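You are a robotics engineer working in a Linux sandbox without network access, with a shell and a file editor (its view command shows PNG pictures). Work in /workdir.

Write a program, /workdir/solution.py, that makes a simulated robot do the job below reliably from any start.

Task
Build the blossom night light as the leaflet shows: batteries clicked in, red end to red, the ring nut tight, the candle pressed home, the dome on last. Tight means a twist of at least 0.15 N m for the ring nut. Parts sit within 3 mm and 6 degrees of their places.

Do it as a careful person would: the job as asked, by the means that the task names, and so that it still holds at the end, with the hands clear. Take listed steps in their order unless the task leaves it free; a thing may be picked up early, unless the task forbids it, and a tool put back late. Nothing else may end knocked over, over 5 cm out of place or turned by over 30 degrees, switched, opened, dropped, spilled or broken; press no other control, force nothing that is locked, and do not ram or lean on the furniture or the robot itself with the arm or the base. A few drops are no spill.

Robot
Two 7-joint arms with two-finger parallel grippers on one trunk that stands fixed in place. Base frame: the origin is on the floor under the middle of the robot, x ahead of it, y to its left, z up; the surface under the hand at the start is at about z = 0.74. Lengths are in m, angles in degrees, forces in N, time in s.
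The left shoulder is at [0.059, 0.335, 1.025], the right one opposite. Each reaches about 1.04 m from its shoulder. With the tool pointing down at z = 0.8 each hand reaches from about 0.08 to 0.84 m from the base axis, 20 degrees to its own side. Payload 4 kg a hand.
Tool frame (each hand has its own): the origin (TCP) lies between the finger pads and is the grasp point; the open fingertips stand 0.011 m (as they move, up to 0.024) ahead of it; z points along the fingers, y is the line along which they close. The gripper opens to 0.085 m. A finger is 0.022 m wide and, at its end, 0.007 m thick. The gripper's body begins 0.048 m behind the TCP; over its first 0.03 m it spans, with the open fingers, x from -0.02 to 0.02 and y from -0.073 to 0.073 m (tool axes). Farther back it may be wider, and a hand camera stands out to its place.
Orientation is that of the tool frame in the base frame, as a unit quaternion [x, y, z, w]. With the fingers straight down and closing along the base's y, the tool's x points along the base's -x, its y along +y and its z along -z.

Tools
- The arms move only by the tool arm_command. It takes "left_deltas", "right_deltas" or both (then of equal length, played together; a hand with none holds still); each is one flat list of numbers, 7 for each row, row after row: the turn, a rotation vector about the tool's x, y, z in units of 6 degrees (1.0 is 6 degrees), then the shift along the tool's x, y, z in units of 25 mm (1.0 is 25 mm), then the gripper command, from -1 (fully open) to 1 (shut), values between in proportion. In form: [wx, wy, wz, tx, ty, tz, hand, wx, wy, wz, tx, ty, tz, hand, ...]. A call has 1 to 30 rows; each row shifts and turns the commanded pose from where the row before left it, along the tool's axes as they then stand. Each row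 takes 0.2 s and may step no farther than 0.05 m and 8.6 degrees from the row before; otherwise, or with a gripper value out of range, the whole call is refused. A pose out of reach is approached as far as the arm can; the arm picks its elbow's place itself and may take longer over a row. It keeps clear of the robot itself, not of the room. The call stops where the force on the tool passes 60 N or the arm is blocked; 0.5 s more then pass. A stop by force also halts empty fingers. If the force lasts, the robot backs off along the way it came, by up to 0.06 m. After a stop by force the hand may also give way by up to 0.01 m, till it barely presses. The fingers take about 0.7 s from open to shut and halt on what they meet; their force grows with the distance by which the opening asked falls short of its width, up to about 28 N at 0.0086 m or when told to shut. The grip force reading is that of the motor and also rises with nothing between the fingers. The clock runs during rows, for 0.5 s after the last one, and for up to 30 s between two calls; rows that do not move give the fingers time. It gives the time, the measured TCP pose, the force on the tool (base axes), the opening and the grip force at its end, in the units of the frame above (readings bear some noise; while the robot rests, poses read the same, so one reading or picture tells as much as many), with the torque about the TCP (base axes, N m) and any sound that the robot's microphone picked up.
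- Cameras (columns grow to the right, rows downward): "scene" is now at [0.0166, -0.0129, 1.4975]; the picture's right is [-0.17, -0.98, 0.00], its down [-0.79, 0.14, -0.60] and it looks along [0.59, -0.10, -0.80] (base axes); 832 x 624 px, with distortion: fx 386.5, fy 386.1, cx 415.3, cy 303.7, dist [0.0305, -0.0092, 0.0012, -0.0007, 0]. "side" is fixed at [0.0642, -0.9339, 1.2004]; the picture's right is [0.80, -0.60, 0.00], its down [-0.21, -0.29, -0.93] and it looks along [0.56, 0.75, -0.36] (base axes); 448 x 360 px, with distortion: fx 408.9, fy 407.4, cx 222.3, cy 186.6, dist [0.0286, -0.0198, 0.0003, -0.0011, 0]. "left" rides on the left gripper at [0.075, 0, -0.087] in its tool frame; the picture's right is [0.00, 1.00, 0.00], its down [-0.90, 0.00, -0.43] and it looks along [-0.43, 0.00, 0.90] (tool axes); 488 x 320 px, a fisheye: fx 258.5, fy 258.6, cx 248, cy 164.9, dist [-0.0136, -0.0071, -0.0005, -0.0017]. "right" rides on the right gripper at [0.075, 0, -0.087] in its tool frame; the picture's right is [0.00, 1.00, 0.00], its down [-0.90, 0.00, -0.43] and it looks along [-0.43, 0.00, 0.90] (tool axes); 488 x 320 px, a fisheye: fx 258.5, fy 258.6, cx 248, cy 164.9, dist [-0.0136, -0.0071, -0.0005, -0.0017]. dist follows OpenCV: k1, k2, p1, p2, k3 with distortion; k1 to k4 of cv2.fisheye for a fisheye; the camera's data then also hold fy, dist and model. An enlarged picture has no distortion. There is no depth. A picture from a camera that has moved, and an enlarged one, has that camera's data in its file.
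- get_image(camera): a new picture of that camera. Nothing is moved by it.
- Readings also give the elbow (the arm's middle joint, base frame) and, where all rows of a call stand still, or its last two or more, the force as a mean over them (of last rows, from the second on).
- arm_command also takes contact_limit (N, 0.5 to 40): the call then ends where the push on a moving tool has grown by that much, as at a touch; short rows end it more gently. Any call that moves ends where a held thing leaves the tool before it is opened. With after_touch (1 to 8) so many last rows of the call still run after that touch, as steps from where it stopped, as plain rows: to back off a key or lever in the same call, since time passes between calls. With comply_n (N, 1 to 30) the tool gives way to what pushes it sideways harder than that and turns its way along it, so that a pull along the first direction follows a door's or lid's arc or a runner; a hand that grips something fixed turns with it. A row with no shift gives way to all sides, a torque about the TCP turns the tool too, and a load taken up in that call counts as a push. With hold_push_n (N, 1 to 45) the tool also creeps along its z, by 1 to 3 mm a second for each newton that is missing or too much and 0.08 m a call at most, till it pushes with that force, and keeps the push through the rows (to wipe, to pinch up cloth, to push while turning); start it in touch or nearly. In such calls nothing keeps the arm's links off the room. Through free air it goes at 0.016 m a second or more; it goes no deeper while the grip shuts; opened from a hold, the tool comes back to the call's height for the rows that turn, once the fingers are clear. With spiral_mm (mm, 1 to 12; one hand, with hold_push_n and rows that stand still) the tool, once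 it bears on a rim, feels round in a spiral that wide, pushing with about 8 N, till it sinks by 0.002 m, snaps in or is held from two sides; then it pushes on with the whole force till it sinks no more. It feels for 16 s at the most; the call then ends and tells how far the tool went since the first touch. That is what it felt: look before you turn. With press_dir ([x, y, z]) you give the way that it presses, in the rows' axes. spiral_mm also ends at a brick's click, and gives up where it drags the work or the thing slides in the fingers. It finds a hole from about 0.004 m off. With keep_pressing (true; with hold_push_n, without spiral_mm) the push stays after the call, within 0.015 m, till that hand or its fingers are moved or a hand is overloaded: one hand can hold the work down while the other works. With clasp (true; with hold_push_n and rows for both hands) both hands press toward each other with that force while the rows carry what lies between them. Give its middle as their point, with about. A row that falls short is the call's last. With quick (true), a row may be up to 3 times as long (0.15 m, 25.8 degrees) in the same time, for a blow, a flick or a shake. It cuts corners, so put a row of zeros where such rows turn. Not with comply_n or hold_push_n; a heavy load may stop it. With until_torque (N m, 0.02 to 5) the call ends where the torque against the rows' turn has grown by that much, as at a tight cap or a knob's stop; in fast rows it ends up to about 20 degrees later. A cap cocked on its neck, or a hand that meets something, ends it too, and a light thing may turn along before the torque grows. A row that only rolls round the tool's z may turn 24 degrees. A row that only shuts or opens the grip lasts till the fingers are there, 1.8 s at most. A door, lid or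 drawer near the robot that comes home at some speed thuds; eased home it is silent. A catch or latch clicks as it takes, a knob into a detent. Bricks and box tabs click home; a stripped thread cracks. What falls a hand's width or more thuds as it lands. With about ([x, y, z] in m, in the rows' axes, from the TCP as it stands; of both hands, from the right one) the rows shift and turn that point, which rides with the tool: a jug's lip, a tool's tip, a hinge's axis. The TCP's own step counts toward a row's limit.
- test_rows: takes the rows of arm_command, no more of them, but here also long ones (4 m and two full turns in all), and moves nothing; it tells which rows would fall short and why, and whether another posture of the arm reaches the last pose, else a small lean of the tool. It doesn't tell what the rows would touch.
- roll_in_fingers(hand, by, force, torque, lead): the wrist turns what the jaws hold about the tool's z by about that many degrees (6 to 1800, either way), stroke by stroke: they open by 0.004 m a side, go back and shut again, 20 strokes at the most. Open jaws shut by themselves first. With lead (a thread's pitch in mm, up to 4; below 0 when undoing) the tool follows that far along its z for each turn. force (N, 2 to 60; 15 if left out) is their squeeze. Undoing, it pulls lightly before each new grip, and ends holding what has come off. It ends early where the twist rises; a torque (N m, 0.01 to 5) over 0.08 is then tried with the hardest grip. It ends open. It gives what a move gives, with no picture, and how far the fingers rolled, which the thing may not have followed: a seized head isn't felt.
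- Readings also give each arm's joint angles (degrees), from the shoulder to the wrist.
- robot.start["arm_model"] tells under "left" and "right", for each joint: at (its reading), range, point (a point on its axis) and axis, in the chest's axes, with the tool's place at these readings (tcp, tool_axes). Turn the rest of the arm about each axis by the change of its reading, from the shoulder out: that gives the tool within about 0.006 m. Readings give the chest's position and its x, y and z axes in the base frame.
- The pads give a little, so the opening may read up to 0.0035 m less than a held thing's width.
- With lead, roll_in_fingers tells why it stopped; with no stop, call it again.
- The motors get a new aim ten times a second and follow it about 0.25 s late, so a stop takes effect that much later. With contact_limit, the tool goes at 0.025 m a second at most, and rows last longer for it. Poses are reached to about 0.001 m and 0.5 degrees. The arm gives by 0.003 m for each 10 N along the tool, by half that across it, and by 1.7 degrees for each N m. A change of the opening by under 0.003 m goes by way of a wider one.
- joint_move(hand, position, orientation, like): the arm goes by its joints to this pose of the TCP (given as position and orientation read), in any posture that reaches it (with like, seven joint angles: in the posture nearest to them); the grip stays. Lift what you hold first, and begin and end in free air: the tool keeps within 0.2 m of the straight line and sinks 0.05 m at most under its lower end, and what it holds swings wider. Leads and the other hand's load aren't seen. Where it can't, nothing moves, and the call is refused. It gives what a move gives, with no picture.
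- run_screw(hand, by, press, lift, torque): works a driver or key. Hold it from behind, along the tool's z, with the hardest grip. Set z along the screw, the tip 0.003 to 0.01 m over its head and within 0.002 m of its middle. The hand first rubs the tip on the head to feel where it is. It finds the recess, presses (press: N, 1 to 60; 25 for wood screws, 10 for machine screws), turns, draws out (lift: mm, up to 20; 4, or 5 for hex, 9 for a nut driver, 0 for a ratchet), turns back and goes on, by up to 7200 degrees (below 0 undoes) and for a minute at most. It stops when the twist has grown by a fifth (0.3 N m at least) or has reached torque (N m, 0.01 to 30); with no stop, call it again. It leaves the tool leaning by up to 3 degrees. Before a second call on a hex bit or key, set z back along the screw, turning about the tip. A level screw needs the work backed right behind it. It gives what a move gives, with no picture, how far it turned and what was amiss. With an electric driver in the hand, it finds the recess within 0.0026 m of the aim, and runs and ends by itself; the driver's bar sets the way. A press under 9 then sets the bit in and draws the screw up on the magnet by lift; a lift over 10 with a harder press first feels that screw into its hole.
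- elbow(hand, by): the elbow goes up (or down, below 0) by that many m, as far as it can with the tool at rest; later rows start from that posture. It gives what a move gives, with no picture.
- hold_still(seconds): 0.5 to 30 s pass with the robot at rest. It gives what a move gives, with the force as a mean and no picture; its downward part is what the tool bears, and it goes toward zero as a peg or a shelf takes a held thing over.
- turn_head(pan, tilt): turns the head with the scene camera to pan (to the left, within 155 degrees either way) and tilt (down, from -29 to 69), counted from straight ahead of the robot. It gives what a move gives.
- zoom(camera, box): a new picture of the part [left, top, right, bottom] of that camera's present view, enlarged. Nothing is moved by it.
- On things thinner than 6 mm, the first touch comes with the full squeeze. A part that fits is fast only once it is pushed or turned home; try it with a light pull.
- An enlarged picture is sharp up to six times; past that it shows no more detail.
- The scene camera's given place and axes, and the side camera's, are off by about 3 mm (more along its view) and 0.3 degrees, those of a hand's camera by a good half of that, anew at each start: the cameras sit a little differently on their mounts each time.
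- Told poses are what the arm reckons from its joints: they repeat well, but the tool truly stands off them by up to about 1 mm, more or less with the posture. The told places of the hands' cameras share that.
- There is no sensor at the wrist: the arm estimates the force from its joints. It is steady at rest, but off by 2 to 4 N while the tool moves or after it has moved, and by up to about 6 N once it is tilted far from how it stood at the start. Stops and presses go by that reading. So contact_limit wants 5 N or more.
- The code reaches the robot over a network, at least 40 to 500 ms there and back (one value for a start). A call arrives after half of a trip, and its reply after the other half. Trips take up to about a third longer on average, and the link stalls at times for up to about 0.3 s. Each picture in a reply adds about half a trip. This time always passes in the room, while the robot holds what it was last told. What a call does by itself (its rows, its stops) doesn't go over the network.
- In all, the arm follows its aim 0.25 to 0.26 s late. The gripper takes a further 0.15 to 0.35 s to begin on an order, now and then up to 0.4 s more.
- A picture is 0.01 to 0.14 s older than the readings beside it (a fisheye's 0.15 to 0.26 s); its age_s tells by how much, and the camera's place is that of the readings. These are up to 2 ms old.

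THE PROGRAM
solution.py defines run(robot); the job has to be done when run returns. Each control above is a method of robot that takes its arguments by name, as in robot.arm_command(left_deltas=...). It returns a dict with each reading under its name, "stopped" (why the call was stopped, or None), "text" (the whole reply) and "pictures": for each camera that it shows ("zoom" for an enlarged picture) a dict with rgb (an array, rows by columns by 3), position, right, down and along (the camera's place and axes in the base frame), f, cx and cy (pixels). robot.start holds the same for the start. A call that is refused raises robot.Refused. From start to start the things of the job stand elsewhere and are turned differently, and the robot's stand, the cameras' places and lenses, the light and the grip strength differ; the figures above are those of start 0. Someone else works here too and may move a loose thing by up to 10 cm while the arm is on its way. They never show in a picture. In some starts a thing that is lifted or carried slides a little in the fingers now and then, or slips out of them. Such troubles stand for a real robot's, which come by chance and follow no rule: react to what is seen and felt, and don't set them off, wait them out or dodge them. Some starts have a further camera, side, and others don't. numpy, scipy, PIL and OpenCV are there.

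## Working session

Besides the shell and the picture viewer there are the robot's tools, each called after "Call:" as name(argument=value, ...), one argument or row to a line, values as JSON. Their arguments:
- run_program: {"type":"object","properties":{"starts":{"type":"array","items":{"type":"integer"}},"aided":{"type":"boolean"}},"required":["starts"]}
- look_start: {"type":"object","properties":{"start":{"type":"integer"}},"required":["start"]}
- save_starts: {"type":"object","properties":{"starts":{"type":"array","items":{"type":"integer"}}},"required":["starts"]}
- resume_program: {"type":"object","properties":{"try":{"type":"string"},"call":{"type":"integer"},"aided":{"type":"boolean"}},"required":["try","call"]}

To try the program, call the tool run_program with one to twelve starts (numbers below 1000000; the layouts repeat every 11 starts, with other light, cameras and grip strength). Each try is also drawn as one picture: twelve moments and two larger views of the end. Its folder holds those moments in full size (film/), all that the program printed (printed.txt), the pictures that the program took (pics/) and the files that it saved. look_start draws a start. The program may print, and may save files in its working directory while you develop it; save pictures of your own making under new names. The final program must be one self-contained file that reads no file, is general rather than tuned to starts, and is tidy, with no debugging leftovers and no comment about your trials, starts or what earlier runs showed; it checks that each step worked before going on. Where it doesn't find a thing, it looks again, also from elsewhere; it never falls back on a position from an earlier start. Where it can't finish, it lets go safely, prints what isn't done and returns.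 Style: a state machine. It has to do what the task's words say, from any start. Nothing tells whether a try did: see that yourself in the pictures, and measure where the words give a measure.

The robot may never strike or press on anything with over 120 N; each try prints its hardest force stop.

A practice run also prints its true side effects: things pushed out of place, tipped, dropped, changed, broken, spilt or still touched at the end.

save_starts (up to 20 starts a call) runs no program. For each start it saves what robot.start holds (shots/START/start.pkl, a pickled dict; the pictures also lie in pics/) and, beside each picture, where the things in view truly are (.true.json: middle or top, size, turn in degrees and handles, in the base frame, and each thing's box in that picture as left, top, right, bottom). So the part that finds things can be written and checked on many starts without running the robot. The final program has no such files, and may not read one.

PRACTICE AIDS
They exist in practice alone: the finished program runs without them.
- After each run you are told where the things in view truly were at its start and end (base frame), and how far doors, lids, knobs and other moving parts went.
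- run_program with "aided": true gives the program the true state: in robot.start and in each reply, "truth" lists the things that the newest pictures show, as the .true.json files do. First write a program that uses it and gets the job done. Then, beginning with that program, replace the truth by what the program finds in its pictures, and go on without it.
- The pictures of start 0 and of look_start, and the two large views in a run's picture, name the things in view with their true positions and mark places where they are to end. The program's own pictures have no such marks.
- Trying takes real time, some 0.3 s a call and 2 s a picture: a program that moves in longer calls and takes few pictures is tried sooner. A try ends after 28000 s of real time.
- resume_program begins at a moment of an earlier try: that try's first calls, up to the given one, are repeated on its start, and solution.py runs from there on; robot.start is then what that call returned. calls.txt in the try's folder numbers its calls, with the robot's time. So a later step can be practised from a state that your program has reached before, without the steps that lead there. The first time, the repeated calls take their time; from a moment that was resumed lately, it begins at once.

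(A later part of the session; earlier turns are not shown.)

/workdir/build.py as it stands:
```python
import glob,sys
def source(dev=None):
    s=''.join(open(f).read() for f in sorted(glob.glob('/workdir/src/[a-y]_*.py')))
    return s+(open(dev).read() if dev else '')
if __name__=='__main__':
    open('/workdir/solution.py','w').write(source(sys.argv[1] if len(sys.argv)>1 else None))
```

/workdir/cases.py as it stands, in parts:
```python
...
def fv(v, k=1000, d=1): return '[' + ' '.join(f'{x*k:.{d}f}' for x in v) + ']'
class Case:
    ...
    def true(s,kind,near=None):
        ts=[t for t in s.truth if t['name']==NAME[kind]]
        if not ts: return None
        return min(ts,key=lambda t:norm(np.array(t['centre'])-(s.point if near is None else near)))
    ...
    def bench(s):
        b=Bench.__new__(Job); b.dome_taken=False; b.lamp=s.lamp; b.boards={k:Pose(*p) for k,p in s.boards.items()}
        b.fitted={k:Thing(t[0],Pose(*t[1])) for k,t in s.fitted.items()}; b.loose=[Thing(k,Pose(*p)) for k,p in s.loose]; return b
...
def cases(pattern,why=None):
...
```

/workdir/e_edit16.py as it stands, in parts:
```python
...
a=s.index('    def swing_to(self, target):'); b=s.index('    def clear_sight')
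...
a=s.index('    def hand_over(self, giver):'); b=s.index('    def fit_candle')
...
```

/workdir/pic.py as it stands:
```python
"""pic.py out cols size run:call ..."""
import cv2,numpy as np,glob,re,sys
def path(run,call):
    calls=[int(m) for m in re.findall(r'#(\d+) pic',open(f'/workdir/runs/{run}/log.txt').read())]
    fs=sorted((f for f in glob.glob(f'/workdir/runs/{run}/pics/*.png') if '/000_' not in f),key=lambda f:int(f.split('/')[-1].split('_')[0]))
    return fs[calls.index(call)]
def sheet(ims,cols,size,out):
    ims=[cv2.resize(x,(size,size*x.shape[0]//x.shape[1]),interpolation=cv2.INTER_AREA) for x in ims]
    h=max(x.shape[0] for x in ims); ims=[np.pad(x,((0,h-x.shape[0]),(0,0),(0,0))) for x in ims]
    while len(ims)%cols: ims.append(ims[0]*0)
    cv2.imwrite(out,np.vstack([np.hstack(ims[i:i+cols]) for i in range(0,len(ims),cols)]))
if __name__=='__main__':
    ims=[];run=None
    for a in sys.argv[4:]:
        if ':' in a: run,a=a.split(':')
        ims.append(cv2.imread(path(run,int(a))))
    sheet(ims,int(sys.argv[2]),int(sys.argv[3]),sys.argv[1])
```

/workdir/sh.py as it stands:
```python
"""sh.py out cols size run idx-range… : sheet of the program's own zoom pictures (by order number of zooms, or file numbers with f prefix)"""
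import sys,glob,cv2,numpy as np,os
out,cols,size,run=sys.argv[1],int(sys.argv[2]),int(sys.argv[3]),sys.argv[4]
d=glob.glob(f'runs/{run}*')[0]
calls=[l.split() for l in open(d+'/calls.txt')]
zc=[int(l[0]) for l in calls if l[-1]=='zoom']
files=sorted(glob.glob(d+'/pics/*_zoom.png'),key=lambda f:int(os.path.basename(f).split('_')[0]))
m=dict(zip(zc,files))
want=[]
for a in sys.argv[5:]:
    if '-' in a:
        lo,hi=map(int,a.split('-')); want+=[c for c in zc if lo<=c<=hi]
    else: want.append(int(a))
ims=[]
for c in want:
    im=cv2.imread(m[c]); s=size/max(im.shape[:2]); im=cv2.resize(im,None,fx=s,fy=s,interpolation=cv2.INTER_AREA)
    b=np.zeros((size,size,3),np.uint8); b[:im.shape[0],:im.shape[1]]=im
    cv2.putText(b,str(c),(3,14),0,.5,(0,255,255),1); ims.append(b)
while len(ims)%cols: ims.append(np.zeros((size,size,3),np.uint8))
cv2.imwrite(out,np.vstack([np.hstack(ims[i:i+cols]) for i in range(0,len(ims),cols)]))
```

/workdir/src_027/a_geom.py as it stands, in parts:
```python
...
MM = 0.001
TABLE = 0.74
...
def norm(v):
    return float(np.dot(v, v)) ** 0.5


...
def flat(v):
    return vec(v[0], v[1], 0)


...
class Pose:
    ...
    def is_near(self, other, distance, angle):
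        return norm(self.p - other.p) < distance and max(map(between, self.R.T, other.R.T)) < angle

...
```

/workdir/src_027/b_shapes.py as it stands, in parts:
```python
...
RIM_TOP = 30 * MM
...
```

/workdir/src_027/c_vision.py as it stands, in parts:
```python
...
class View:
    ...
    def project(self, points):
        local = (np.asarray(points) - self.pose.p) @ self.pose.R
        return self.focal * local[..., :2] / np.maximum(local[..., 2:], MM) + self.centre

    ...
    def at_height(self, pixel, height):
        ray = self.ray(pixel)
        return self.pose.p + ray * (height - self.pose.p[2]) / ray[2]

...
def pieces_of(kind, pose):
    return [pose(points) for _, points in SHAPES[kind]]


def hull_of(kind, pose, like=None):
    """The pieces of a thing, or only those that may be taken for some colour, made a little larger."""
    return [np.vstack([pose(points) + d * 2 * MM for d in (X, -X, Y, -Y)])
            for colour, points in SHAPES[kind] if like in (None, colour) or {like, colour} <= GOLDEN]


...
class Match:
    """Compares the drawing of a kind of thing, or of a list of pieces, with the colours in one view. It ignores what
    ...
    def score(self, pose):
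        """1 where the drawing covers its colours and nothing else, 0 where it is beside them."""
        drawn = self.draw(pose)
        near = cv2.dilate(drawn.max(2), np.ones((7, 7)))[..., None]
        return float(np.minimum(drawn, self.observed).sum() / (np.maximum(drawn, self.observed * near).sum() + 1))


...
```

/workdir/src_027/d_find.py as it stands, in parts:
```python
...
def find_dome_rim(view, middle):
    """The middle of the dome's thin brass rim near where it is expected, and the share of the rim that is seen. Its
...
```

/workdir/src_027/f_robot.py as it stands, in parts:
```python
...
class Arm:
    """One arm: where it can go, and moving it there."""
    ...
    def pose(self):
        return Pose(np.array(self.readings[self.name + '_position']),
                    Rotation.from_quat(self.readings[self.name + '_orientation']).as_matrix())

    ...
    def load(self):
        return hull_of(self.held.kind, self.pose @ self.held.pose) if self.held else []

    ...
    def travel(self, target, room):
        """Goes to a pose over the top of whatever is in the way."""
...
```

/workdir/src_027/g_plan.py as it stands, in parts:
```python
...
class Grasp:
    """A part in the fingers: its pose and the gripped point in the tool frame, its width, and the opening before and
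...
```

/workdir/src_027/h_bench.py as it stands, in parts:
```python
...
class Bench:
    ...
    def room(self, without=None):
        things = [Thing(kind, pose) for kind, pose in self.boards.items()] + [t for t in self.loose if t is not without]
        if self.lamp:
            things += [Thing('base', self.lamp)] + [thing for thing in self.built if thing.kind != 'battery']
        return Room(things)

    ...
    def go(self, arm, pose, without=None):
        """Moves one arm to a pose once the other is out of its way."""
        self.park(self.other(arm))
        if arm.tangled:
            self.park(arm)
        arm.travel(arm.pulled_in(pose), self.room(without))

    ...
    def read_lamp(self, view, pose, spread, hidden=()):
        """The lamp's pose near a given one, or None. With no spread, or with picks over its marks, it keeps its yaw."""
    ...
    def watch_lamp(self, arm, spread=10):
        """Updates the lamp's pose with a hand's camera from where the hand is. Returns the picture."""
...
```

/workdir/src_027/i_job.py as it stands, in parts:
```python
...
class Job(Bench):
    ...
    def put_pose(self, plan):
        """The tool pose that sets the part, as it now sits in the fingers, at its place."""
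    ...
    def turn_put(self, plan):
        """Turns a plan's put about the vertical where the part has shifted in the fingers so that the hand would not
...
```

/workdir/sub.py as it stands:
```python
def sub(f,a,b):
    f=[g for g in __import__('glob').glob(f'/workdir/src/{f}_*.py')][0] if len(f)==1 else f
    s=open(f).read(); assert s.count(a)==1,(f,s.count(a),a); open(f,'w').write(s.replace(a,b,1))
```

```bash
cd /workdir && python3 - <<'E'
import subprocess,cv2,numpy as np,re
ims=[]
for s,c in ((79,65),(86,100),(88,67)):
    calls=[l.split() for l in open(f'runs/028_start{s}/calls.txt')]
    z=max(int(l[0]) for l in calls if l[-1]=='zoom' and int(l[0])<=c)
    subprocess.run(['python3','sh.py','v/t.png','1','400',f'028_start{s}',str(z)]); ims.append(cv2.imread('v/t.png'))
for s,c in ((87,476),(89,398),(80,430)):
    subprocess.run(['python3','sh.py','v/t.png','1','400',f'028_start{s}',str(c)]); ims.append(cv2.imread('v/t.png'))
cv2.imwrite('v/a.png',np.vstack([np.hstack(ims[:3]),np.hstack(ims[3:])]))
E
```

```text
(no output)
```

View /workdir/v/a.png

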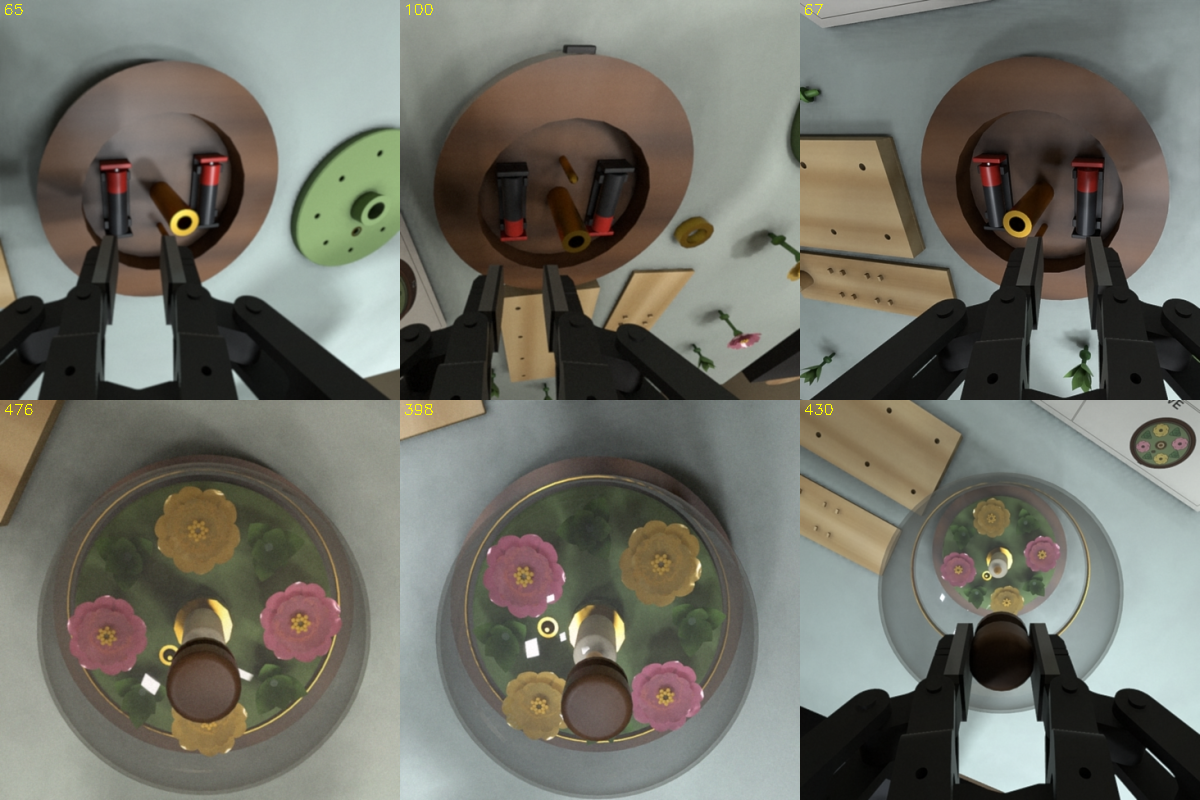

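```bash
cd /workdir && cat cases.py; sed -n 95,243p src/c_vision.py
```

```text
import pickle,build,sys,time,glob,os
exec(build.source())
from pic import path,sheet
np.set_printoptions(precision=2,suppress=True,linewidth=160)
NAME = {'pink': 'blossom pick', 'yellow': 'blossom pick', 'leaf': 'leaf pick', 'battery': 'battery', 'nut': 'ring nut', 'candle': 'electric candle', 'deck': 'deck', 'dome': 'dome', 'base': 'lamp base'}
MID = {'pink': 25.5, 'yellow': 25.5, 'leaf': 22, 'battery': 0, 'nut': 5.5, 'candle': 42.5, 'deck': 11, 'dome': 77.5, 'base': 32}
def fv(v, k=1000, d=1): return '[' + ' '.join(f'{x*k:.{d}f}' for x in v) + ']'
class Case:
    def __init__(s,run,d): s.__dict__.update(d); s.run=run; s.d=d; s.tool=Pose(*d['tool']); s.lamp=d['lamp'] and Pose(*d['lamp'])
    @property
    def view(s):
        rgb=cv2.imread(path(s.run,s.call))[:,:,::-1]
        v=View(np.maximum(rgb,1).astype(np.float32)/255/s.balance,Pose(*s.pose),s.f,s.c)
        v.hidden=[s.tool(p) for p in finger_pieces(s.opening+(2*MM if s.held else 0))] if s.cam!='scene' else s.hidden
        return v
    def true(s,kind,near=None):
        ts=[t for t in s.truth if t['name']==NAME[kind]]
        if not ts: return None
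        return min(ts,key=lambda t:norm(np.array(t['centre'])-(s.point if near is None else near)))
    def truepose(s,kind,near=None):
        t=s.true(kind,near)
        if t is None: return None
        c=np.array(t['centre'])
        if kind=='battery': return Pose(c,turn(Z,t['yaw']+90+180*(t['tilt']>90))@turn(Y,90))
        return upright(c-Z*MID[kind]*MM,t['yaw'])
    def bench(s):
        b=Bench.__new__(Job); b.dome_taken=False; b.lamp=s.lamp; b.boards={k:Pose(*p) for k,p in s.boards.items()}
        b.fitted={k:Thing(t[0],Pose(*t[1])) for k,t in s.fitted.items()}; b.loose=[Thing(k,Pose(*p)) for k,p in s.loose]; return b
    @property
    def tag(s): return f'{s.run[1:3]}s{s.run[9:]}#{s.call}'
def cases(pattern,why=None):
    out=[]
    for r in sorted(glob.glob('/workdir/runs/'+pattern)):
        if not os.path.exists(r+'/cases.pkl'): continue
        f=open(r+'/cases.pkl','rb')
        while True:
            try: d=pickle.load(f)
            except Exception: break
            c=Case(os.path.basename(r),d)
            if why is None or why in c.why: out.append(c)
    return out
def bgr(view,gain=None):
    g=gain or 0.9/np.percentile(view.rgb.max(2),98)
    return np.ascontiguousarray((np.clip(view.rgb*g,0,1)**.8*255).astype(np.uint8)[:,:,::-1])
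def draw(im,view,pieces,col=(0,255,255)):
    for p in pieces: cv2.polylines(im,[cv2.convexHull((view.project(p)*16).round().astype(np.int32))],True,col,1,cv2.LINE_AA,4)
    return im
def label(im,t): cv2.putText(im,t,(3,14),0,.5,(255,255,255),1,cv2.LINE_AA); return im
        if colour == 'green':
            # A pick's green is deeper or bluer than the deck's, which turns yellower where shade deepens it.
            pale = np.maximum(0.48 - 0.02 * (hue - 80), pale)
        if colour == 'pink':
            # Light from the deck warms the petals of a pick that lies on it.
            high += 8 * ramp(saturation - 0.3, 0.1)
        in_hue = ramp(np.minimum(hue - low, high - hue), 3)
        return in_hue * ramp(np.minimum(saturation - pale, vivid - saturation), softness)

    def shade(self, width):
        """Each pixel's brightness as a share of that around it, for dark spots up to a width."""
        size = int(width * self.focal * max(-self.pose.axis[2], 0.6) / max(self.pose.p[2] - TABLE - 0.03, 0.08)) | 1
        value = self.masks['value']
        return value / (cv2.morphologyEx(blur(value, 1), cv2.MORPH_CLOSE, np.ones((size, size))) + 1e-3)

    def blobs(self, colour, least, most, skip=None):
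        """Pixel centres of the patches of a colour whose area on the table is in a range (mm²), largest first."""
        mask = (self.mask(colour) > 0.5) & ~self.outline(self.hidden)
        mask = cv2.morphologyEx((mask if skip is None else mask & ~skip).astype(np.uint8), cv2.MORPH_CLOSE,
                                np.ones((3, 3)))
        _, _, stats, centres = cv2.connectedComponentsWithStats(mask)
        areas = stats[1:, cv2.CC_STAT_AREA] * ((self.pose.p[2] - TABLE) / self.focal / MM) ** 2
        return [centres[i + 1] for i in np.argsort(-areas) if least <= areas[i] <= most]

    def outline(self, pieces, grow=0):
        """The pixels covered by convex pieces, each given as points in the room."""
        canvas = np.zeros(self.size[::-1], np.uint8)
        for points in pieces:
            cv2.fillConvexPoly(canvas, cv2.convexHull(self.project(points).round().astype(np.int32)), 1)
        return cv2.dilate(canvas, np.ones((2 * grow + 1,) * 2)) > 0


def pieces_of(kind, pose):
    return [pose(points) for _, points in SHAPES[kind]]


def hull_of(kind, pose, like=None):
    """The pieces of a thing, or only those that may be taken for some colour, made a little larger."""
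    return [np.vstack([pose(points) + d * 2 * MM for d in (X, -X, Y, -Y)])
            for colour, points in SHAPES[kind] if like in (None, colour) or {like, colour} <= GOLDEN]


def stitched(views):
    """One overhead map of the table from several views out of the same place."""
    maps = [view.overhead(vec(0.63, -0.05, TABLE), (0.45, 0.68), MM) for view in views]
    for other in maps[1:]:
        seen = cv2.erode((other.rgb.max(2) > 0).astype(np.uint8), np.ones((5, 5))) > 0
        maps[0].rgb[seen] = other.rgb[seen]
    return maps[0]


def filled(mask, gap):
    """A soft mask with its narrow gaps and its holes closed."""
    disc = cv2.getStructuringElement(cv2.MORPH_ELLIPSE, (gap, gap))
    solid = ndimage.binary_fill_holes(cv2.morphologyEx((mask > 0.5).astype(np.uint8), cv2.MORPH_CLOSE, disc))
    return np.maximum(mask, cv2.erode(solid.astype(np.float32), np.ones((3, 3))))


class Match:
    """Compares the drawing of a kind of thing, or of a list of pieces, with the colours in one view. It ignores what
    hidden pieces cover and, where other things are behind it, their colours."""

    def __init__(self, kind, view, pose, margin=12 * MM, pixels=96, hidden=(), behind=()):
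        self.pieces = SHAPES[kind] if isinstance(kind, str) else kind
        self.colours = sorted({colour for colour, _ in self.pieces})
        self.points = np.vstack([points for _, points in self.pieces])
        self.ends = np.cumsum([0] + [len(points) for _, points in self.pieces])
        self.middles = np.array([points.mean(0) for _, points in self.pieces])
        middle = (self.points.min(0) + self.points.max(0)) / 2
        radius = np.linalg.norm(self.points - middle, axis=1).max() + margin
        self.view = view.patch(pose(middle), radius, 2 * pixels)
        self.step = radius / pixels * 2
        self.kind, self.pixels = kind, pixels
        masks = [self.view.mask(colour) for colour in self.colours]
        if kind not in ('nut', 'dome'):
            open_work = ('green', 'pit', 'wood') if kind == 'lamp' else ('green', 'pit')
            masks = [mask if colour in open_work else filled(mask, 7) for colour, mask in zip(self.colours, masks)]
        seen = self.view.mask('seen') * ~self.view.outline([*hidden, *view.hidden], 2)
        alike = [[piece for thing in behind for piece in hull_of(thing.kind, thing.pose, colour)]
                 for colour in self.colours]
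        self.seen = self.shrink(np.dstack([seen * ~self.view.outline(pieces, 2) for pieces in alike]))
        self.observed = self.shrink(np.dstack(masks)) * self.seen

    def shrink(self, image):
        small = cv2.resize(image.astype(np.float32), (self.pixels,) * 2, interpolation=cv2.INTER_AREA)
        return small.reshape(self.pixels, self.pixels, -1)

    def draw(self, pose):
        corners = (self.view.project(pose(self.points)) * 16).round().clip(-1e6, 1e6).astype(np.int32)
        canvas = np.zeros((2 * self.pixels, 2 * self.pixels, len(self.colours)), np.uint8)
        for i in np.argsort(-np.linalg.norm(pose(self.middles) - self.view.pose.p, axis=1)):
            paint = [255 * (colour == self.pieces[i][0]) for colour in self.colours]
            cv2.fillConvexPoly(canvas, cv2.convexHull(corners[self.ends[i]:self.ends[i + 1]]), paint, cv2.LINE_8, 4)
        return self.shrink(canvas) / 255 * self.seen

    def misfit(self, pose, sigma):
        return blur(self.draw(pose) - self.observed, sigma).ravel()

    def doubt(self, pose, sigma):
        """The misfit that is to be expected from an outline that is off by a third of a millimetre."""
        edges = np.gradient(blur(self.draw(pose), sigma), axis=(0, 1))
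        return norm(np.ravel(edges)) * 0.25 * MM / self.step

    def score(self, pose):
        """1 where the drawing covers its colours and nothing else, 0 where it is beside them."""
        drawn = self.draw(pose)
        near = cv2.dilate(drawn.max(2), np.ones((7, 7)))[..., None]
        return float(np.minimum(drawn, self.observed).sum() / (np.maximum(drawn, self.observed * near).sum() + 1))


def shifts(*directions):
    """Freedoms of a fit: shifts, each as long as it is uncertain."""
    return [(np.asarray(d, float), np.zeros(3)) for d in directions]


def turns(*axes):
    """Freedoms of a fit: turns about axes, each as long (degrees) as it is uncertain."""
    return [(np.zeros(3), np.radians(a)) for a in axes]


def fit(matches, pose, freedoms, pivot=None, sigmas=(4, 4, 2, 2, 1, 1, 1)):
    """Moves a pose within its freedoms until its drawing lies on the pictures. Returns the pose and its score."""
    moves, spins = (np.array(part) for part in zip(*freedoms))
    pivot = pose.p if pivot is None else pivot
    lever = np.linalg.norm(pose(matches[0].points) - pivot, axis=1).max()
    probes = matches[0].step / (np.linalg.norm(moves, axis=1) + lever * np.linalg.norm(spins, axis=1))

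    def moved(amounts):
        return pose.turned(cv2.Rodrigues(amounts @ spins)[0], pivot) + amounts @ moves

    def misfit(amounts, sigma):
        return np.concatenate([match.misfit(moved(amounts), sigma) for match in matches] + [doubt * amounts])

    amounts = np.zeros(len(freedoms))
    for sigma in sigmas:
        doubt = max(match.doubt(moved(amounts), sigma) for match in matches) + 0.1
        error = misfit(amounts, sigma)
        slopes = np.array([(misfit(amounts + probe, sigma) - misfit(amounts - probe, sigma)) / (2 * probe.sum())
                           for probe in np.diag(probes * max(0.6, sigma / 2))])
        step = -np.linalg.solve(slopes @ slopes.T, slopes @ error)
        amounts = min((amounts + k * step for k in (0, 0.5, 1, 1.7)), key=lambda a: norm(misfit(a, sigma)))
    return moved(amounts), float(np.mean([match.score(moved(amounts)) for match in matches]))


def sliding(reach=20 * MM, yaw=0):
    """Freedoms of a thing that stays on its support."""
    return shifts(X * reach, Y * reach) + (turns(Z * yaw) if yaw else [])
```

```bash
cd /workdir && cat > t_fin.py <<'E'
from cases import *
rows=[]
for c in cases('02[2-8]*','watch_lamp'):
    if c.why[-2]!='fit_dome' and c.why[-3]!='fit_dome' or c.held or 'approach' in c.why: continue
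    b=c.bench(); v=c.view
    dome=[t for t in b.loose if t.kind=='dome'][-1]
    hid=hull_of('knob',dome.pose)
    cov=[p for t in b.fitted.values() if t.kind not in('battery','deck') for p in hull_of(t.kind,b.lamp@t.pose)]
    s0=Match('lamp',v,b.lamp,30*MM,160,cov).score(b.lamp); s1=Match('lamp',v,b.lamp,30*MM,160,cov+hid).score(b.lamp)
    seen=b.read_lamp(v,b.lamp,0,hid)
    rim,share=find_dome_rim(v,dome.pose(Z*2*MM))
    rimz=v.at_height(v.project(rim),TABLE+RIM_TOP+2*MM)
    td,tb=(c.true('dome'),c.true('base')) if c.truth else (None,None)
    tr=np.array(td['centre'])[:2]-np.array(tb['centre'])[:2] if td and tb else None
    if seen is None: print(c.tag,'none',s0,s1); continue
    est=[(dome.pose.p-b.lamp.p)[:2],(dome.pose.p-seen.p)[:2],(rim-seen.p)[:2],(rimz-seen.p)[:2],(rimz-b.lamp.p)[:2]]
    print(c.tag,f'{s0:.2f} {s1:.2f} sh{share:.2f} z{(rim[2]-TABLE)*1000:.1f}','true',fv(tr) if tr is not None else '',*[fv(e) for e in est[1:4:2]])
    if tr is not None: rows.append([tr]+[e-tr for e in est])
r=np.array(rows)*1000; print('rms',np.sqrt((r**2).sum(2).mean(0)),'max',np.sqrt((r**2).sum(2)).max(0)); print(r.mean(0))
E
OMP_NUM_THREADS=1 python3 t_fin.py | tail -70
```

```text
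22s44#519 0.70 0.74 sh0.81 z33.8 true [1.0 0.0] [0.6 -0.7] [0.0 -1.2]
22s45#498 0.61 0.66 sh0.74 z34.3 true [2.0 0.0] [0.8 0.6] [0.6 -0.7]
22s45#530 0.66 0.71 sh0.71 z34.5 true [2.0 0.0] [0.4 -0.7] [-0.0 -1.6]
22s46#498 0.69 0.74 sh0.73 z34.3 true [1.0 0.0] [0.8 -0.7] [0.2 -1.3]
22s47#469 0.70 0.76 sh0.78 z33.2 true [-1.0 -1.0] [-2.2 -0.2] [-1.9 -1.5]
22s48#401 0.68 0.73 sh0.79 z34.5 true [0.0 0.0] [-1.0 -0.3] [-1.3 -1.1]
22s49#438 0.68 0.74 sh0.67 z34.4 true [1.0 0.0] [0.7 -0.7] [-0.0 -0.6]
22s50#417 0.72 0.78 sh0.73 z34.1 true [1.0 0.0] [-0.4 -0.7] [-0.9 -1.3]
22s51#453 0.64 0.69 sh0.69 z34.2 true [1.0 0.0] [1.5 -0.4] [0.8 -0.6]
22s52#474 0.69 0.74 sh0.79 z34.4 true [0.0 0.0] [-0.5 -0.6] [-0.9 -1.2]
22s53#487 0.66 0.72 sh0.69 z33.8 true [0.0 -1.0] [0.4 -0.1] [-0.3 -0.8]
22s54#475 0.70 0.76 sh0.83 z34.3 true [0.0 0.0] [-1.4 -0.7] [-1.7 -0.9]
23s59#1158 0.69 0.74 sh0.73 z34.0 true [0.0 1.0] [-0.7 1.4] [-1.1 0.5]
23s60#627 0.70 0.75 sh0.72 z34.6 true [0.0 -1.0] [-0.3 -1.5] [-0.7 -2.2]
28s79#404 0.65 0.70 sh0.73 z34.0 true  [0.6 -0.5] [0.4 -1.1]
28s80#471 0.67 0.73 sh0.82 z33.9 true  [-1.8 -0.4] [-2.3 -1.1]
28s81#409 0.69 0.73 sh0.73 z34.0 true  [0.7 0.6] [0.3 -0.0]
28s82#426 0.66 0.71 sh0.72 z34.4 true  [-0.3 -1.6] [-0.4 -2.4]
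28s83#472 0.68 0.73 sh0.72 z34.1 true  [0.1 -0.4] [-0.4 -0.8]
28s84#457 0.67 0.72 sh0.73 z33.9 true  [0.4 0.4] [0.1 -0.1]
28s85#471 0.68 0.73 sh0.83 z34.0 true  [-1.3 -0.3] [-1.8 -0.8]
28s86#449 0.68 0.75 sh0.68 z33.6 true  [0.4 -0.1] [-0.3 -0.1]
28s87#476 0.65 0.71 sh0.70 z34.5 true  [1.5 1.0] [1.0 0.5]
28s87#511 0.70 0.74 sh0.76 z34.5 true  [1.1 1.4] [0.8 0.2]
28s88#451 0.68 0.73 sh0.70 z33.6 true  [-0.8 -0.1] [-1.0 -0.6]
28s89#398 0.64 0.69 sh0.70 z34.1 true  [-0.8 -0.2] [-0.4 -1.4]
28s89#431 0.66 0.70 sh0.72 z34.3 true  [-0.6 -1.0] [-0.8 -1.8]
28s90#440 0.68 0.74 sh0.72 z33.9 true  [-0.5 -0.0] [-1.0 -0.5]
rms [1.13 1.08 1.11 1.16 1.56 1.26] max [2.   2.03 1.74 2.03 2.57 2.38]
[[ 0.57 -0.14]
 [-0.36  0.21]
 [-0.66 -0.23]
 [-0.76 -0.57]
 [-1.09 -0.88]
 [-0.78 -0.44]]
```

```bash
cd /workdir && python3 - <<'E'
from sub import sub
sub('i', """        for first in (True, False):
            self.go(arm, self.put_pose(plan) + Z * height)
""", """        for first in (True, False):
            aim = self.put_pose(plan)
            self.go(arm, aim + Z * height)
""")
sub('i', """            if not (first and place.any_turn and self.turn_put(plan)):
                break
""", """            turned = first and place.any_turn and self.turn_put(plan)
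            if not turned and self.put_pose(plan).is_near(aim, 12 * MM, 20):
                break
""")
sub('i', """        self.watch_lamp(arm, 0)
        if norm(dome.pose.p - self.lamp(place.pose.p)) > 6 * MM or dome.pose.tilt > 6:
""", """        with contextlib.suppress(Hitch):  # the glass may blur the lamp's outline
            self.watch_lamp(arm, 0)
        offset = dome.pose.p - self.lamp(place.pose.p)
        if norm(flat(offset)) > 3 * MM or abs(offset[2]) > 6 * MM or dome.pose.tilt > 6:
""")
E
cat src/e_room.py src/g_plan.py; python3 sh.py v/t.png 2 600 027_start68 305 322; python3 - <<'E'
import cv2,numpy as np,glob
a=cv2.imread('/workdir/v/t.png'); f=glob.glob('/workdir/runs/027_start6[89]/pics/000_side.png')+glob.glob('/workdir/start0/pics/000_side.png')
b=cv2.resize(cv2.imread(f[0]),None,fx=600/360,fy=600/360); cv2.imwrite('/workdir/v/a.png',np.hstack([a[:,:600],b]))
E
```

```text
# --------------------------------------------------------------------------------------------------- clearance

FINGER_WIDTH = 22 * MM
HAND_CAMERA = vec(75, 0, -87) * MM
AMPLE = 30 * MM


def tip(opening):
    """How far the fingertips stand ahead of the tool's origin."""
    return 0.0243 - 0.0571 + np.sqrt(0.0571 ** 2 - max(0.0, opening / 2 - 0.006) ** 2)


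def tool_rotation(facing, pitch=0.0):
    """Fingers down with the camera on the side of a heading; a positive pitch tips them away from that side."""
    return turn(Z, facing) @ np.diag([1.0, -1.0, -1.0]) @ turn(Y, -pitch)


def finger_sections(opening):
    """Cross-sections (half width, inner y, outer y, z) of one finger and its links from the tip back."""
    pad, end = opening / 2, tip(opening)
    knuckle = -0.063 - 0.28 * opening
    return [(0.011, pad, pad + 0.0075, end), (0.011, pad, pad + 0.013, end - 0.036),
            (0.0135, pad, pad + 0.027, end - 0.0445), (0.0135, pad, pad + 0.0315, end - 0.051),
            (0.0135, 0.02, 0.061 + 0.12 * opening, knuckle)]


def finger_pieces(opening):
    """Convex pieces, in the tool frame, of what the hand hides from its own camera."""
    sections = [[vec(sx * half, y, z) for sx in (-1, 1) for y in (inner, outer)]
                for half, inner, outer, z in finger_sections(opening)]
    link = [vec(x, y, z) for x in (-0.02, 0.02) for y, z in (
        (opening / 2, tip(opening) - 0.04), (opening / 2 + 0.015, tip(opening) - 0.04), (0.007, -0.07), (0.02, -0.07))]
    pieces = [np.array(a + b) for a, b in zip(sections, sections[1:])] + [np.array(link)]
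    return [piece * vec(1, side, 1) for piece in pieces for side in (-1, 1)]


@functools.lru_cache(maxsize=None)
def outside(opening):
    """Points on the outside of the hand and the wrist in the tool frame."""
    points = []
    sections = np.array(finger_sections(opening))
    for a, b in zip(sections, sections[1:]):
        for half, inner, outer, z in np.linspace(a, b, 5):
            points += [(x, y, z) for x in np.linspace(-half, half, 4) for y in (inner, (inner + outer) / 2, outer)]
    for y, z in np.linspace((opening / 2 + 0.008, tip(opening) - 0.04), (0.013, -0.075), 5):
        points += [(x, y + dy, z) for x in (-0.02, 0.02) for dy in (-0.006, 0.006)]
    points = np.vstack([points, np.array(points) * vec(1, -1, 1)])
    body = lathe((-62, 20), (-78, 34), *[(-z, 39 if z < 140 else 47) for z in range(95, 380, 18)])
    boxes = [block((56, 75, 94), (-15, 0, 15), (-106, -87, -68)),
             block((-65, -48), range(-24, 25, 12), range(-185, -109, 15)),
             block((55, 70, 85), range(-51, 52, 17), (-200, -180, -160))]
    return np.vstack([points, body, *boxes])


class Room:
    """What stands on the table, as upright rings and boxes, and how far points are from it."""

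    def __init__(self, things):
        self.rings, self.boxes = [], []
        for thing in things:
            self.add(thing.kind, thing.pose)
        self.rings = np.array(self.rings).reshape(-1, 5)

    def ring(self, point, outer, top, inner=-1000):
        self.rings.append([point[0], point[1], inner * MM, outer * MM, point[2] + top * MM])

    def add(self, kind, pose):
        boxes = {'rack': ((0, 0, 18), (118, 56), 0), 'rest': ((0, 0, 6), (115, 37.5), 0),
                 'leaflet': ((95, 0, 140), (100, 215), 1.4)}
        if kind in boxes:
            middle, half, slope = boxes[kind]
            self.boxes.append((Pose(pose(vec(*middle) * MM), pose.R).inverse(), vec(*half) * MM, slope))
        if kind == 'rest':
            self.ring(pose(X * 90 * MM), 11, 20)
            for peg in block((-35, -17, 17, 35), (-18, 18), (0,)):
                self.ring(pose(peg), 3, 10)
        elif kind == 'base':
            self.ring(pose.p, 90, 30, inner=61)
            self.ring(pose.p, 9, 64)
            self.ring(pose(KEY), 3, 43)
            self.ring(pose(SWITCH), 12, 22)
        elif kind in BEADS:
            for height, radius in BEADS[kind]:
                self.ring(pose(Z * height * MM), radius, radius * np.sin(np.radians(pose.tilt)))

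    def hand_clearance(self, tool, opening):
        """The hand's distance from the things and, but for its fingertips, from the table."""
        points = outside(round(opening, 3))
        placed = tool(points)
        return min(self.clearance(placed), placed[points[:, 2] < -0.02, 2].min() - TABLE - 5 * MM)

    def clearance(self, points):
        """The least distance, up to AMPLE, from the points to what stands on the table; negative inside."""
        least = AMPLE
        for inverse, half, slope in self.boxes:
            x, y, z = inverse(points).T
            beside = np.maximum(np.abs(x) - half[0], np.abs(y) - half[1])
            least = min(least, gap(beside, (z - slope * x) / np.hypot(1, slope)))
        low, high = points.min(0), points.max(0)
        apart = np.maximum(low[:2] - self.rings[:, :2], self.rings[:, :2] - high[:2]).max(1) - self.rings[:, 3]
        x, y, inner, outer, top = self.rings[np.maximum(apart, low[2] - self.rings[:, 4]) < least].T
        if len(top):
            points = points[points[:, 2] < top.max() + AMPLE]
            radius = np.sqrt((points[:, :1] - x) ** 2 + (points[:, 1:2] - y) ** 2)
            least = min(least, gap(np.maximum(radius - outer, inner - radius), points[:, 2:] - top))
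        return least


def gap(beside, above):
    outer = np.maximum(beside, 0) ** 2 + np.maximum(above, 0) ** 2
    return float(np.sqrt(outer.min()) + min(np.maximum(beside, above).min(), 0))


# Round parts as (height, radius) pairs in mm along their axes.
BEADS = {
    'dome': ((85, 81), (112, 72), (131, 50), (155, 14)), 'deck': ((10, 75), (22, 16)), 'nut': ((11, 16),),
    'leaf': ((3, 4), (13, 6), (24, 6), (34, 11), (44, 15.5)),
    'pink': ((3, 4), (13, 6), (24, 4), (36, 8), (50, 20.5)),
    'yellow': ((3, 4), (13, 6), (24, 4), (36, 8), (50, 20.5)),
    'battery': ((-19, 8), (-6, 8), (6, 8), (19, 8)),
    'candle': ((6, 6), (20, 11), (34, 11), (48, 11), (62, 11), (74, 5), (85, 5)),
}


# ---------------------------------------------------------------------------------------------------- planning

# Where along its axis a part is gripped, its width there, and how far the fingertips may reach past that point (mm).
GRIPS = {
    'leaf': (42, 29, (12,)), 'pink': (49, 40, (12, 6)), 'yellow': (49, 40, (12, 6)), 'candle': (52, 21, (10,)),
    'battery': (0, 14, (4,)), 'nut': (7, 31.5, (4,)), 'deck': (17, 32, (5,)), 'dome': (145, 27, (11,)),
}
PITCHES = sorted(range(-56, 57, 8), key=abs)


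@dataclass
class Grasp:
    """A part in the fingers: its pose and the gripped point in the tool frame, its width, and the opening before and
    after the grip."""
    kind: str
    pose: Pose
    point: np.ndarray
    width: float
    opening: float
    closed: float = 0.0

    @property
    def blindness(self):
        """From 0 to 1, how much of a pick's stem its head hides from the hand's camera."""
        aside = between(HAND_CAMERA - self.pose.p, self.pose.axis)
        return float(np.clip((32 - aside) / 9, 0, 1)) * (self.kind in PICKS)


@dataclass(eq=False)
class Place:
    """Where a part may go: a pose on the lamp, on the rack or in the room, whether any turn about the vertical will
    do, how far the tool may lean there and over what height it has to come straight down."""
    frame: str
    pose: Pose
    any_turn: bool
    lean: float
    drop: float = 0.035
    cost: float = 0.0
    slot: object = None


@dataclass
class Plan:
    """Who takes a part with which tool pose, and the tool pose at its place, in that place's frame."""
    cost: float
    arm: Arm
    take: Pose
    grasp: Grasp
    place: Place
    put: Pose


@dataclass
class Way:
    """A way to set the jaws on a part: its cost, the camera's heading, the gripped height and width, the room to spare
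    (mm), the tool's roll about the part's axis, and how far the closing jaws turn the part."""
    cost: float
    facing: float
    height: float
    width: float
    spare: float = 14
    roll: float = 0
    skew: float = 0


def ways_to_grip(thing):
    height, width, _ = GRIPS[thing.kind]
    if not thing.lying:
        return [Way(0, facing, height, width) for facing in range(0, 360, 15)]
    if thing.inverted:
        return [Way(0, facing, 12, 12, 10) for facing in range(0, 360, 15)]
    ways = []
    for facing in (heading(thing.pose.axis), heading(-thing.pose.axis)):
        ways += [Way(0, facing, height, width)]
        ways += [Way(0.5 + (roll / 9) ** 2, facing, height, width, 8, roll) for roll in (0, 9, -9, 18, -18)]
        if thing.kind == 'battery':
            ways += [Way(1 + (skew / 25) ** 2, facing + skew, height, width, 12 + (skew / 8.5) ** 2, skew=skew)
                     for skew in (15, -15, 30, -30, 45, -45)]
            ways += [Way(3, facing + 90, 0, 50, 12)]
        elif thing.kind in PICKS:
            ways += [Way(6, facing, 12, 12, 10)]
    return ways


def grasps(thing, pitch):
    """(cost, tool pose, grasp) for each way of gripping a part with the tool at a pitch. Over a low part, a leaning
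    finger grips near its lower corner so as to stay off the floor."""
    depths, floor = GRIPS[thing.kind][2], max(thing.lowest, TABLE)
    for way, depth in itertools.product(ways_to_grip(thing), depths):
        point = thing.pose(Z * way.height * MM)
        gripped = thing.pose.turned(turn(Z, way.skew), point)
        rotation = turn(thing.pose.axis, way.roll) if thing.lying else swing(Z, thing.pose.axis)
        rotation = rotation @ tool_rotation(way.facing, pitch)
        opening = (way.width + way.spare) * MM
        slope_x, slope_y, slope_z = np.abs(rotation[2])
        headroom = point[2] - floor - 1.5 * MM - (opening / 2 + 7.5 * MM) * slope_y
        inset = np.clip((headroom - 3 * MM * slope_z) / max(slope_x, 1e-6), 4 * MM, FINGER_WIDTH / 2)
        reach = min(depth * MM, (headroom - inset * slope_x) / slope_z)
        if reach > (5 if thing.kind in PICKS and way.height > 20 else 1.5) * MM:
            local = vec((inset - FINGER_WIDTH / 2) * np.sign(rotation[2, 0]), 0, tip(way.width * MM) - reach)
            tool = Pose(point - rotation @ local, rotation)
            if thing.kind == 'battery':
                # The fingers have to fit between the clips at the ends of its holder.
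                tool += flat(rotation[:, 0]) * local[0]
            grasp = Grasp(thing.kind, tool.inverse() @ gripped, local, way.width * MM, opening)
            shallowness = (1 - reach / MM / depths[0]) * (thing.kind in PICKS)
            yield way.cost + 1.4 * shallowness + grasp.blindness, tool, grasp


def jaws_up(tool):
    """The steepest way up that keeps a part midway between the fingers."""
    return unit(Z - tool.R[:, 1] * tool.R[2, 1])


def standing_cost(arm, tool, openings, rise, room):
    """What it costs an arm to come down to a tool pose and work its fingers there, or None where it cannot."""
    if arm.slack(tool + rise) < 6 * MM:
        return None
    costs = [arm.comfort(tool), arm.comfort(tool + rise)]
    if None in costs:
        return None
    clear = min(room.hand_clearance(tool, opening) for opening in openings)
    if norm(flat(rise)) > MM:
        clear = min(clear, room.hand_clearance(tool + rise, max(openings)))
    if clear < -2 * MM:
        return None
    snags = sum(tool.is_near(snag, 25 * MM, 20) for snag in arm.snags)
    tightness = 3 * max(0, 1 - clear / 0.008) ** 2 + 0.3 * max(0, 1 - clear / 0.03) + 20 * (clear < MM)
    return 12 * snags + max(costs) + tightness


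def put_poses(place, frame, grasp):
    """Tool poses that bring a gripped part to a place."""
    goal = frame @ place.pose
    tool = goal @ grasp.pose.inverse()
    if goal.tilt > 30:
        local = tool.axis @ goal.R
        plumb = heading(-Z @ goal.R) - heading(local)
        tools = [tool.turned(turn(goal.axis, plumb + roll), goal.p) for roll in (0, 6, -6, 12, -12)]
        return [tool for tool in tools if between(tool.axis, -Z) <= place.lean]
    if between(tool.axis, -Z) > place.lean:
        return []
    if not place.any_turn:
        return [tool]
    step = 6 if place.frame == 'lamp' and grasp.kind in PICKS else 15 if place.frame != 'room' else 30
    return [tool.turned(turn(Z, facing - heading(tool.R[:, 1])), goal.p) for facing in np.arange(0, 360, step)]


def best_plan(thing, places, arms, frames, room, stay=None):
    """The best way to get a part to one of the places, or None. With stay, takes near that tool pose are preferred."""
    found, bound, cheapest = None, np.inf, min(place.cost for place in places)
    for pitch, arm in itertools.product(PITCHES, arms):
        leaning = (pitch / 16) ** 2 + cheapest
        if leaning > bound or (not thing.lying and abs(pitch) > max(place.lean for place in places)):
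            continue
        takes = []
        for cost, tool, grasp in grasps(thing, pitch):
            standing = None if leaning + cost > bound else standing_cost(
                arm, tool, (grasp.opening, grasp.width), jaws_up(tool) * 0.025, room)
            if standing is not None:
                rolling = abs(arm.roll_at(tool) - arm.roll) / (500 if stay is None else 60)
                takes.append((leaning + cost + standing + rolling + (0 if stay is None else
                              between(tool.axis, stay.axis) / 30), tool, grasp))
        tried = set()
        for (cost, tool, grasp), place in itertools.product(sorted(takes, key=lambda take: take[0]), places):
            key = (id(place), *np.round(grasp.pose.p, 3), *np.round(grasp.pose.axis, 2))
            cost += place.cost - cheapest
            if (place.any_turn and key in tried) or cost > bound:
                continue
            if place.frame != 'room' and grasp.width != GRIPS[thing.kind][1] * MM:
                continue
            tried.add(key)
            for put in put_poses(place, frames[place.frame], grasp):
                total = cost + (between(put.axis, -Z) / 16) ** 2
                standing = None if total > bound else standing_cost(
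                    arm, put, (grasp.width, grasp.width + 5 * MM), Z * place.drop, room)
                total += np.inf if standing is None else standing + abs(arm.roll_at(put) - arm.roll_at(tool)) / 500
                if total < bound:
                    found, bound = Plan(total, arm, tool, grasp, place, frames[place.frame].inverse() @ put), total
    return found


def best_push(thing, arms, room):
    """An arm and the tool poses between which its shut fingers push a part to a more open spot, or None."""
    body = np.vstack(pieces_of(thing.kind, thing.pose))
    centre, grip = (body.min(0) + body.max(0)) / 2, thing.pose(Z * GRIPS[thing.kind][0] * MM)
    hand = Pose(grip + Z * 0.02, tool_rotation(heading(thing.pose.axis)))(outside(round(GRIPS[thing.kind][1] * MM, 3)))
    around = level(centre, body[:, 2].min()) + lathe((2, 35))

    def drawback(path):
        distance = min(norm(flat(centre + path - arm.shoulder)) for arm in arms)
        astray = max(0, distance - 0.7) + max(0, 0.35 - centre[0] - path[0]) + max(0, abs(centre[1] + path[1]) - 0.45)
        return astray + 0.05 * norm(path) - room.clearance(hand + path) - room.clearance(around + path) / 2

    paths = [toward(angle) * length for angle in range(0, 360, 15) for length in (0.03, 0.06, 0.1, 0.14)]
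    itself = Room([thing])
    for path in sorted(paths, key=drawback):
        steps = np.outer(np.arange(0, 1.01, 0.125), path)
        if min(room.clearance(body + step) for step in steps) < min(room.clearance(body), 0) - 3 * MM:
            continue
        for lean, aside, arm, facing, height in itertools.product(
                (0, 25, 40, 52), (0, 35, -35), arms, range(0, 360, 45), (3, 8)):
            rotation = turn(toward(heading(centre - arm.shoulder) + aside - 90), lean)
            rotation = rotation @ tool_rotation(heading(path) + facing)
            start = Pose(level(centre, body[:, 2].min() + (height + lean / 5) * MM) - rotation @ Z * tip(0), rotation)
            if (aside and not lean) or arm.comfort(start) is None:
                continue
            while itself.clearance(start(outside(0.0))) < 3 * MM:
                start += unit(path) * -3 * MM
            costs = (standing_cost(arm, start + step, (0,), Z * 0.03, room) for step in steps)
            if all(cost is not None and cost < 10 for cost in costs):
                return arm, start, start + (path + unit(path) * 3 * MM)
    return None
```

View /workdir/v/a.png

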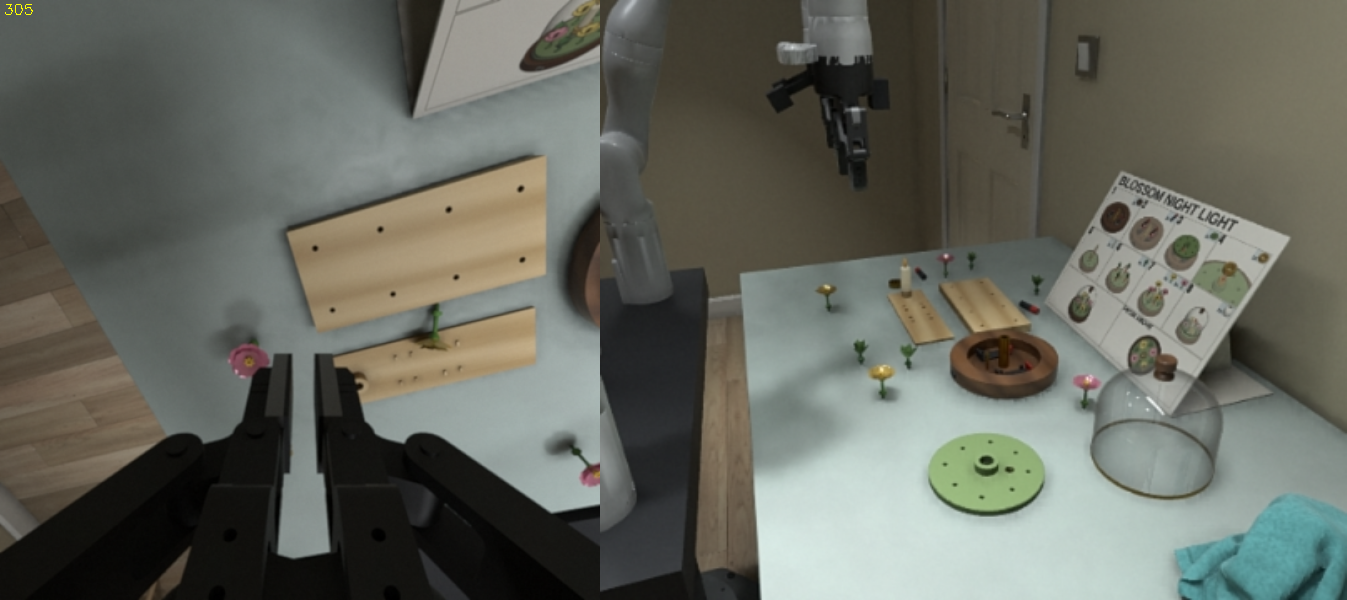

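```bash
cd /workdir && grep -n -A16 'plan leaf \[81' runs/028_start79/log.txt | grep -v -e ' pic ' -e ' fit ' | cut -c1-170 | tail -14; cat > t_carry.py <<'E'
import re,glob,build,numpy as np,sys
exec(build.source())
import pickle
from cases import cases
# replay travel heights: pose before (after lift) and after each carry
st=pickle.load(open(sorted(glob.glob('shots/*/start.pkl'))[0],'rb'))
class R: start=st; Refused=Exception
tot=[]
for run in sorted(glob.glob('runs/028*')):
    cs=cases(run[5:]); out=[]
    for a,b in zip(cs,cs[1:]):
        if not(a.held and 'grip' in a.why and 'approach' in b.why and b.held and b.cam==a.cam): continue
        rd=dict(st); rd.update(a.arms); arm=Arm(R,a.cam,rd)
        p=a.tool+Z*0.045; rd[a.cam+'_position']=p.p
        arm.asked=0; arm.held=Grasp(a.held[0],Pose(*a.held[1]),a.held[2],a.held[3],0)
        rows=[]; 
        def cmd(r,**k): rows.extend(r); rd[a.cam+'_position']=r[-1].p; rd[a.cam+'_orientation']=Rotation.from_matrix(r[-1].R).as_quat()
        arm.command=cmd
        bench=a.bench(); arm.travel(b.tool,bench.room())
        low=[min(np.vstack(pieces_of(a.held[0],r@arm.held.pose))[:,2])-TABLE for r in rows]
        out.append(f'{a.held[0][:3]}{max(low)*100:.0f}'); tot.append(max(low))
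    print(run[-2:],' '.join(out))
print(np.percentile(tot,[25,50,75,90,97])*100)
E
OMP_NUM_THREADS=1 python3 t_carry.py
```

```text
566-  #274 414s l23 [804.7 153.2 855.8] f-56 l16 op85.3 F[-0 1 0] j7 14,65,33/29  
567-  #275 415s l1 [804.5 152.6 851.7] f-56 l16 op85.3 F[0 1 0] j7 15,65,33/29  
569-  #277 417s l6 [805.0 152.9 851.5] f15 l16 op85.3 F[-0 2 -1] j7 26,67,-23/-42  
573-measure 0s leaf [814.3 154.9 762.0] y45.4 t2.5 h68
574:plan leaf [814 154 740] t3 left c4.0 w29 take f1 l15 -> lamp ('pick', 1) f-36 l16 0s
575-  #279 419s l4 [812.0 157.2 830.8] f1 l15 op43.1 F[-1 2 0] j7 21,67,-4/-22  
576-  #280 420s l1 [811.0 157.4 825.6] f1 l15 op43.1 F[-0 2 -0] j7 21,67,-4/-22  
577-  #281 422s l2 [811.9 156.7 793.5] f1 l15 op43.1 F[-0 2 -1] j7 22,69,-4/-23 cont8 
578-  #282 424s l1 [811.8 156.3 793.8] f1 l15 op29.5 F[-0 2 -0] j7 22,69,-3/-23  
581-load True leaf [814.2 155.1 762.0] y45.5 t3.0 h74 in [-5.8 0.1 31.4] [15.5 -0.9] 
582-  #284 426s l5 [812.0 157.2 838.5] f1 l15 op29.5 F[1 2 0] j7 21,67,-4/-22  
583-  #285 430s l20 [625.1 -223.4 864.8] f-36 l16 op29.5 F[-0 1 1] j7 50,69,-4/-14  
587-lamp 0s base [576.1 -209.1 772.0] y-107.8 t0.0 h0 | deck [576.1 -209.1 781.0] y-107.8 t0.0 h0
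590-load True leaf [627.4 -224.7 832.9] y10.3 t0.7 h134 in [-6.3 0.1 31.4] [15.1 -0.9] 
79 bat9 bat9 nut10 can10 lea7 lea13 lea16 lea10 pin11 yel11 pin16 yel15
80 bat9 bat12 bat9 nut12 nut10 can11 lea16 lea10 lea10 lea18 yel16 yel12 pin12 pin13
81 bat9 bat12 bat9 nut10 can11 lea8 lea8 lea8 lea10 yel12 pin11 yel11 pin14
82 bat9 bat9 nut10 can10 lea7 lea8 lea7 lea16 pin14 pin18 yel16 yel4 yel16
83 bat10 bat13 nut9 nut10 can10 lea7 lea17 lea16 lea12 yel11 yel16 pin13 pin8 pin19
84 bat9 bat6 bat9 nut10 can10 lea8 lea7 lea7 lea10 pin16 pin11 yel13 yel18 yel16
85 bat9 bat9 nut7 nut10 can10 lea10 lea8 lea8 lea11 yel11 pin12 yel17 pin5 pin15
86 bat9 bat12 bat10 nut10 can10 lea13 lea10 lea13 lea10 yel11 pin12 yel16 pin13
87 bat9 bat8 bat10 nut10 can11 lea16 lea15 lea9 lea9 lea19 pin16 yel18 yel13 pin16
88 bat9 bat10 nut7 nut10 can11 lea13 lea13 lea10 lea13 yel12 pin13 pin15 yel5 yel16
89 bat9 bat9 nut10 can10 lea13 lea15 lea7 lea10 pin12 yel11 yel13 pin14
90 bat9 bat9 nut10 can11 lea7 lea13 lea10 lea18 pin16 yel12 pin11 yel15
[ 8.96 10.52 13.04 16.01 17.56]
```

```bash
cd /workdir && python3 build.py ov.py
```

```text
(no output)
```

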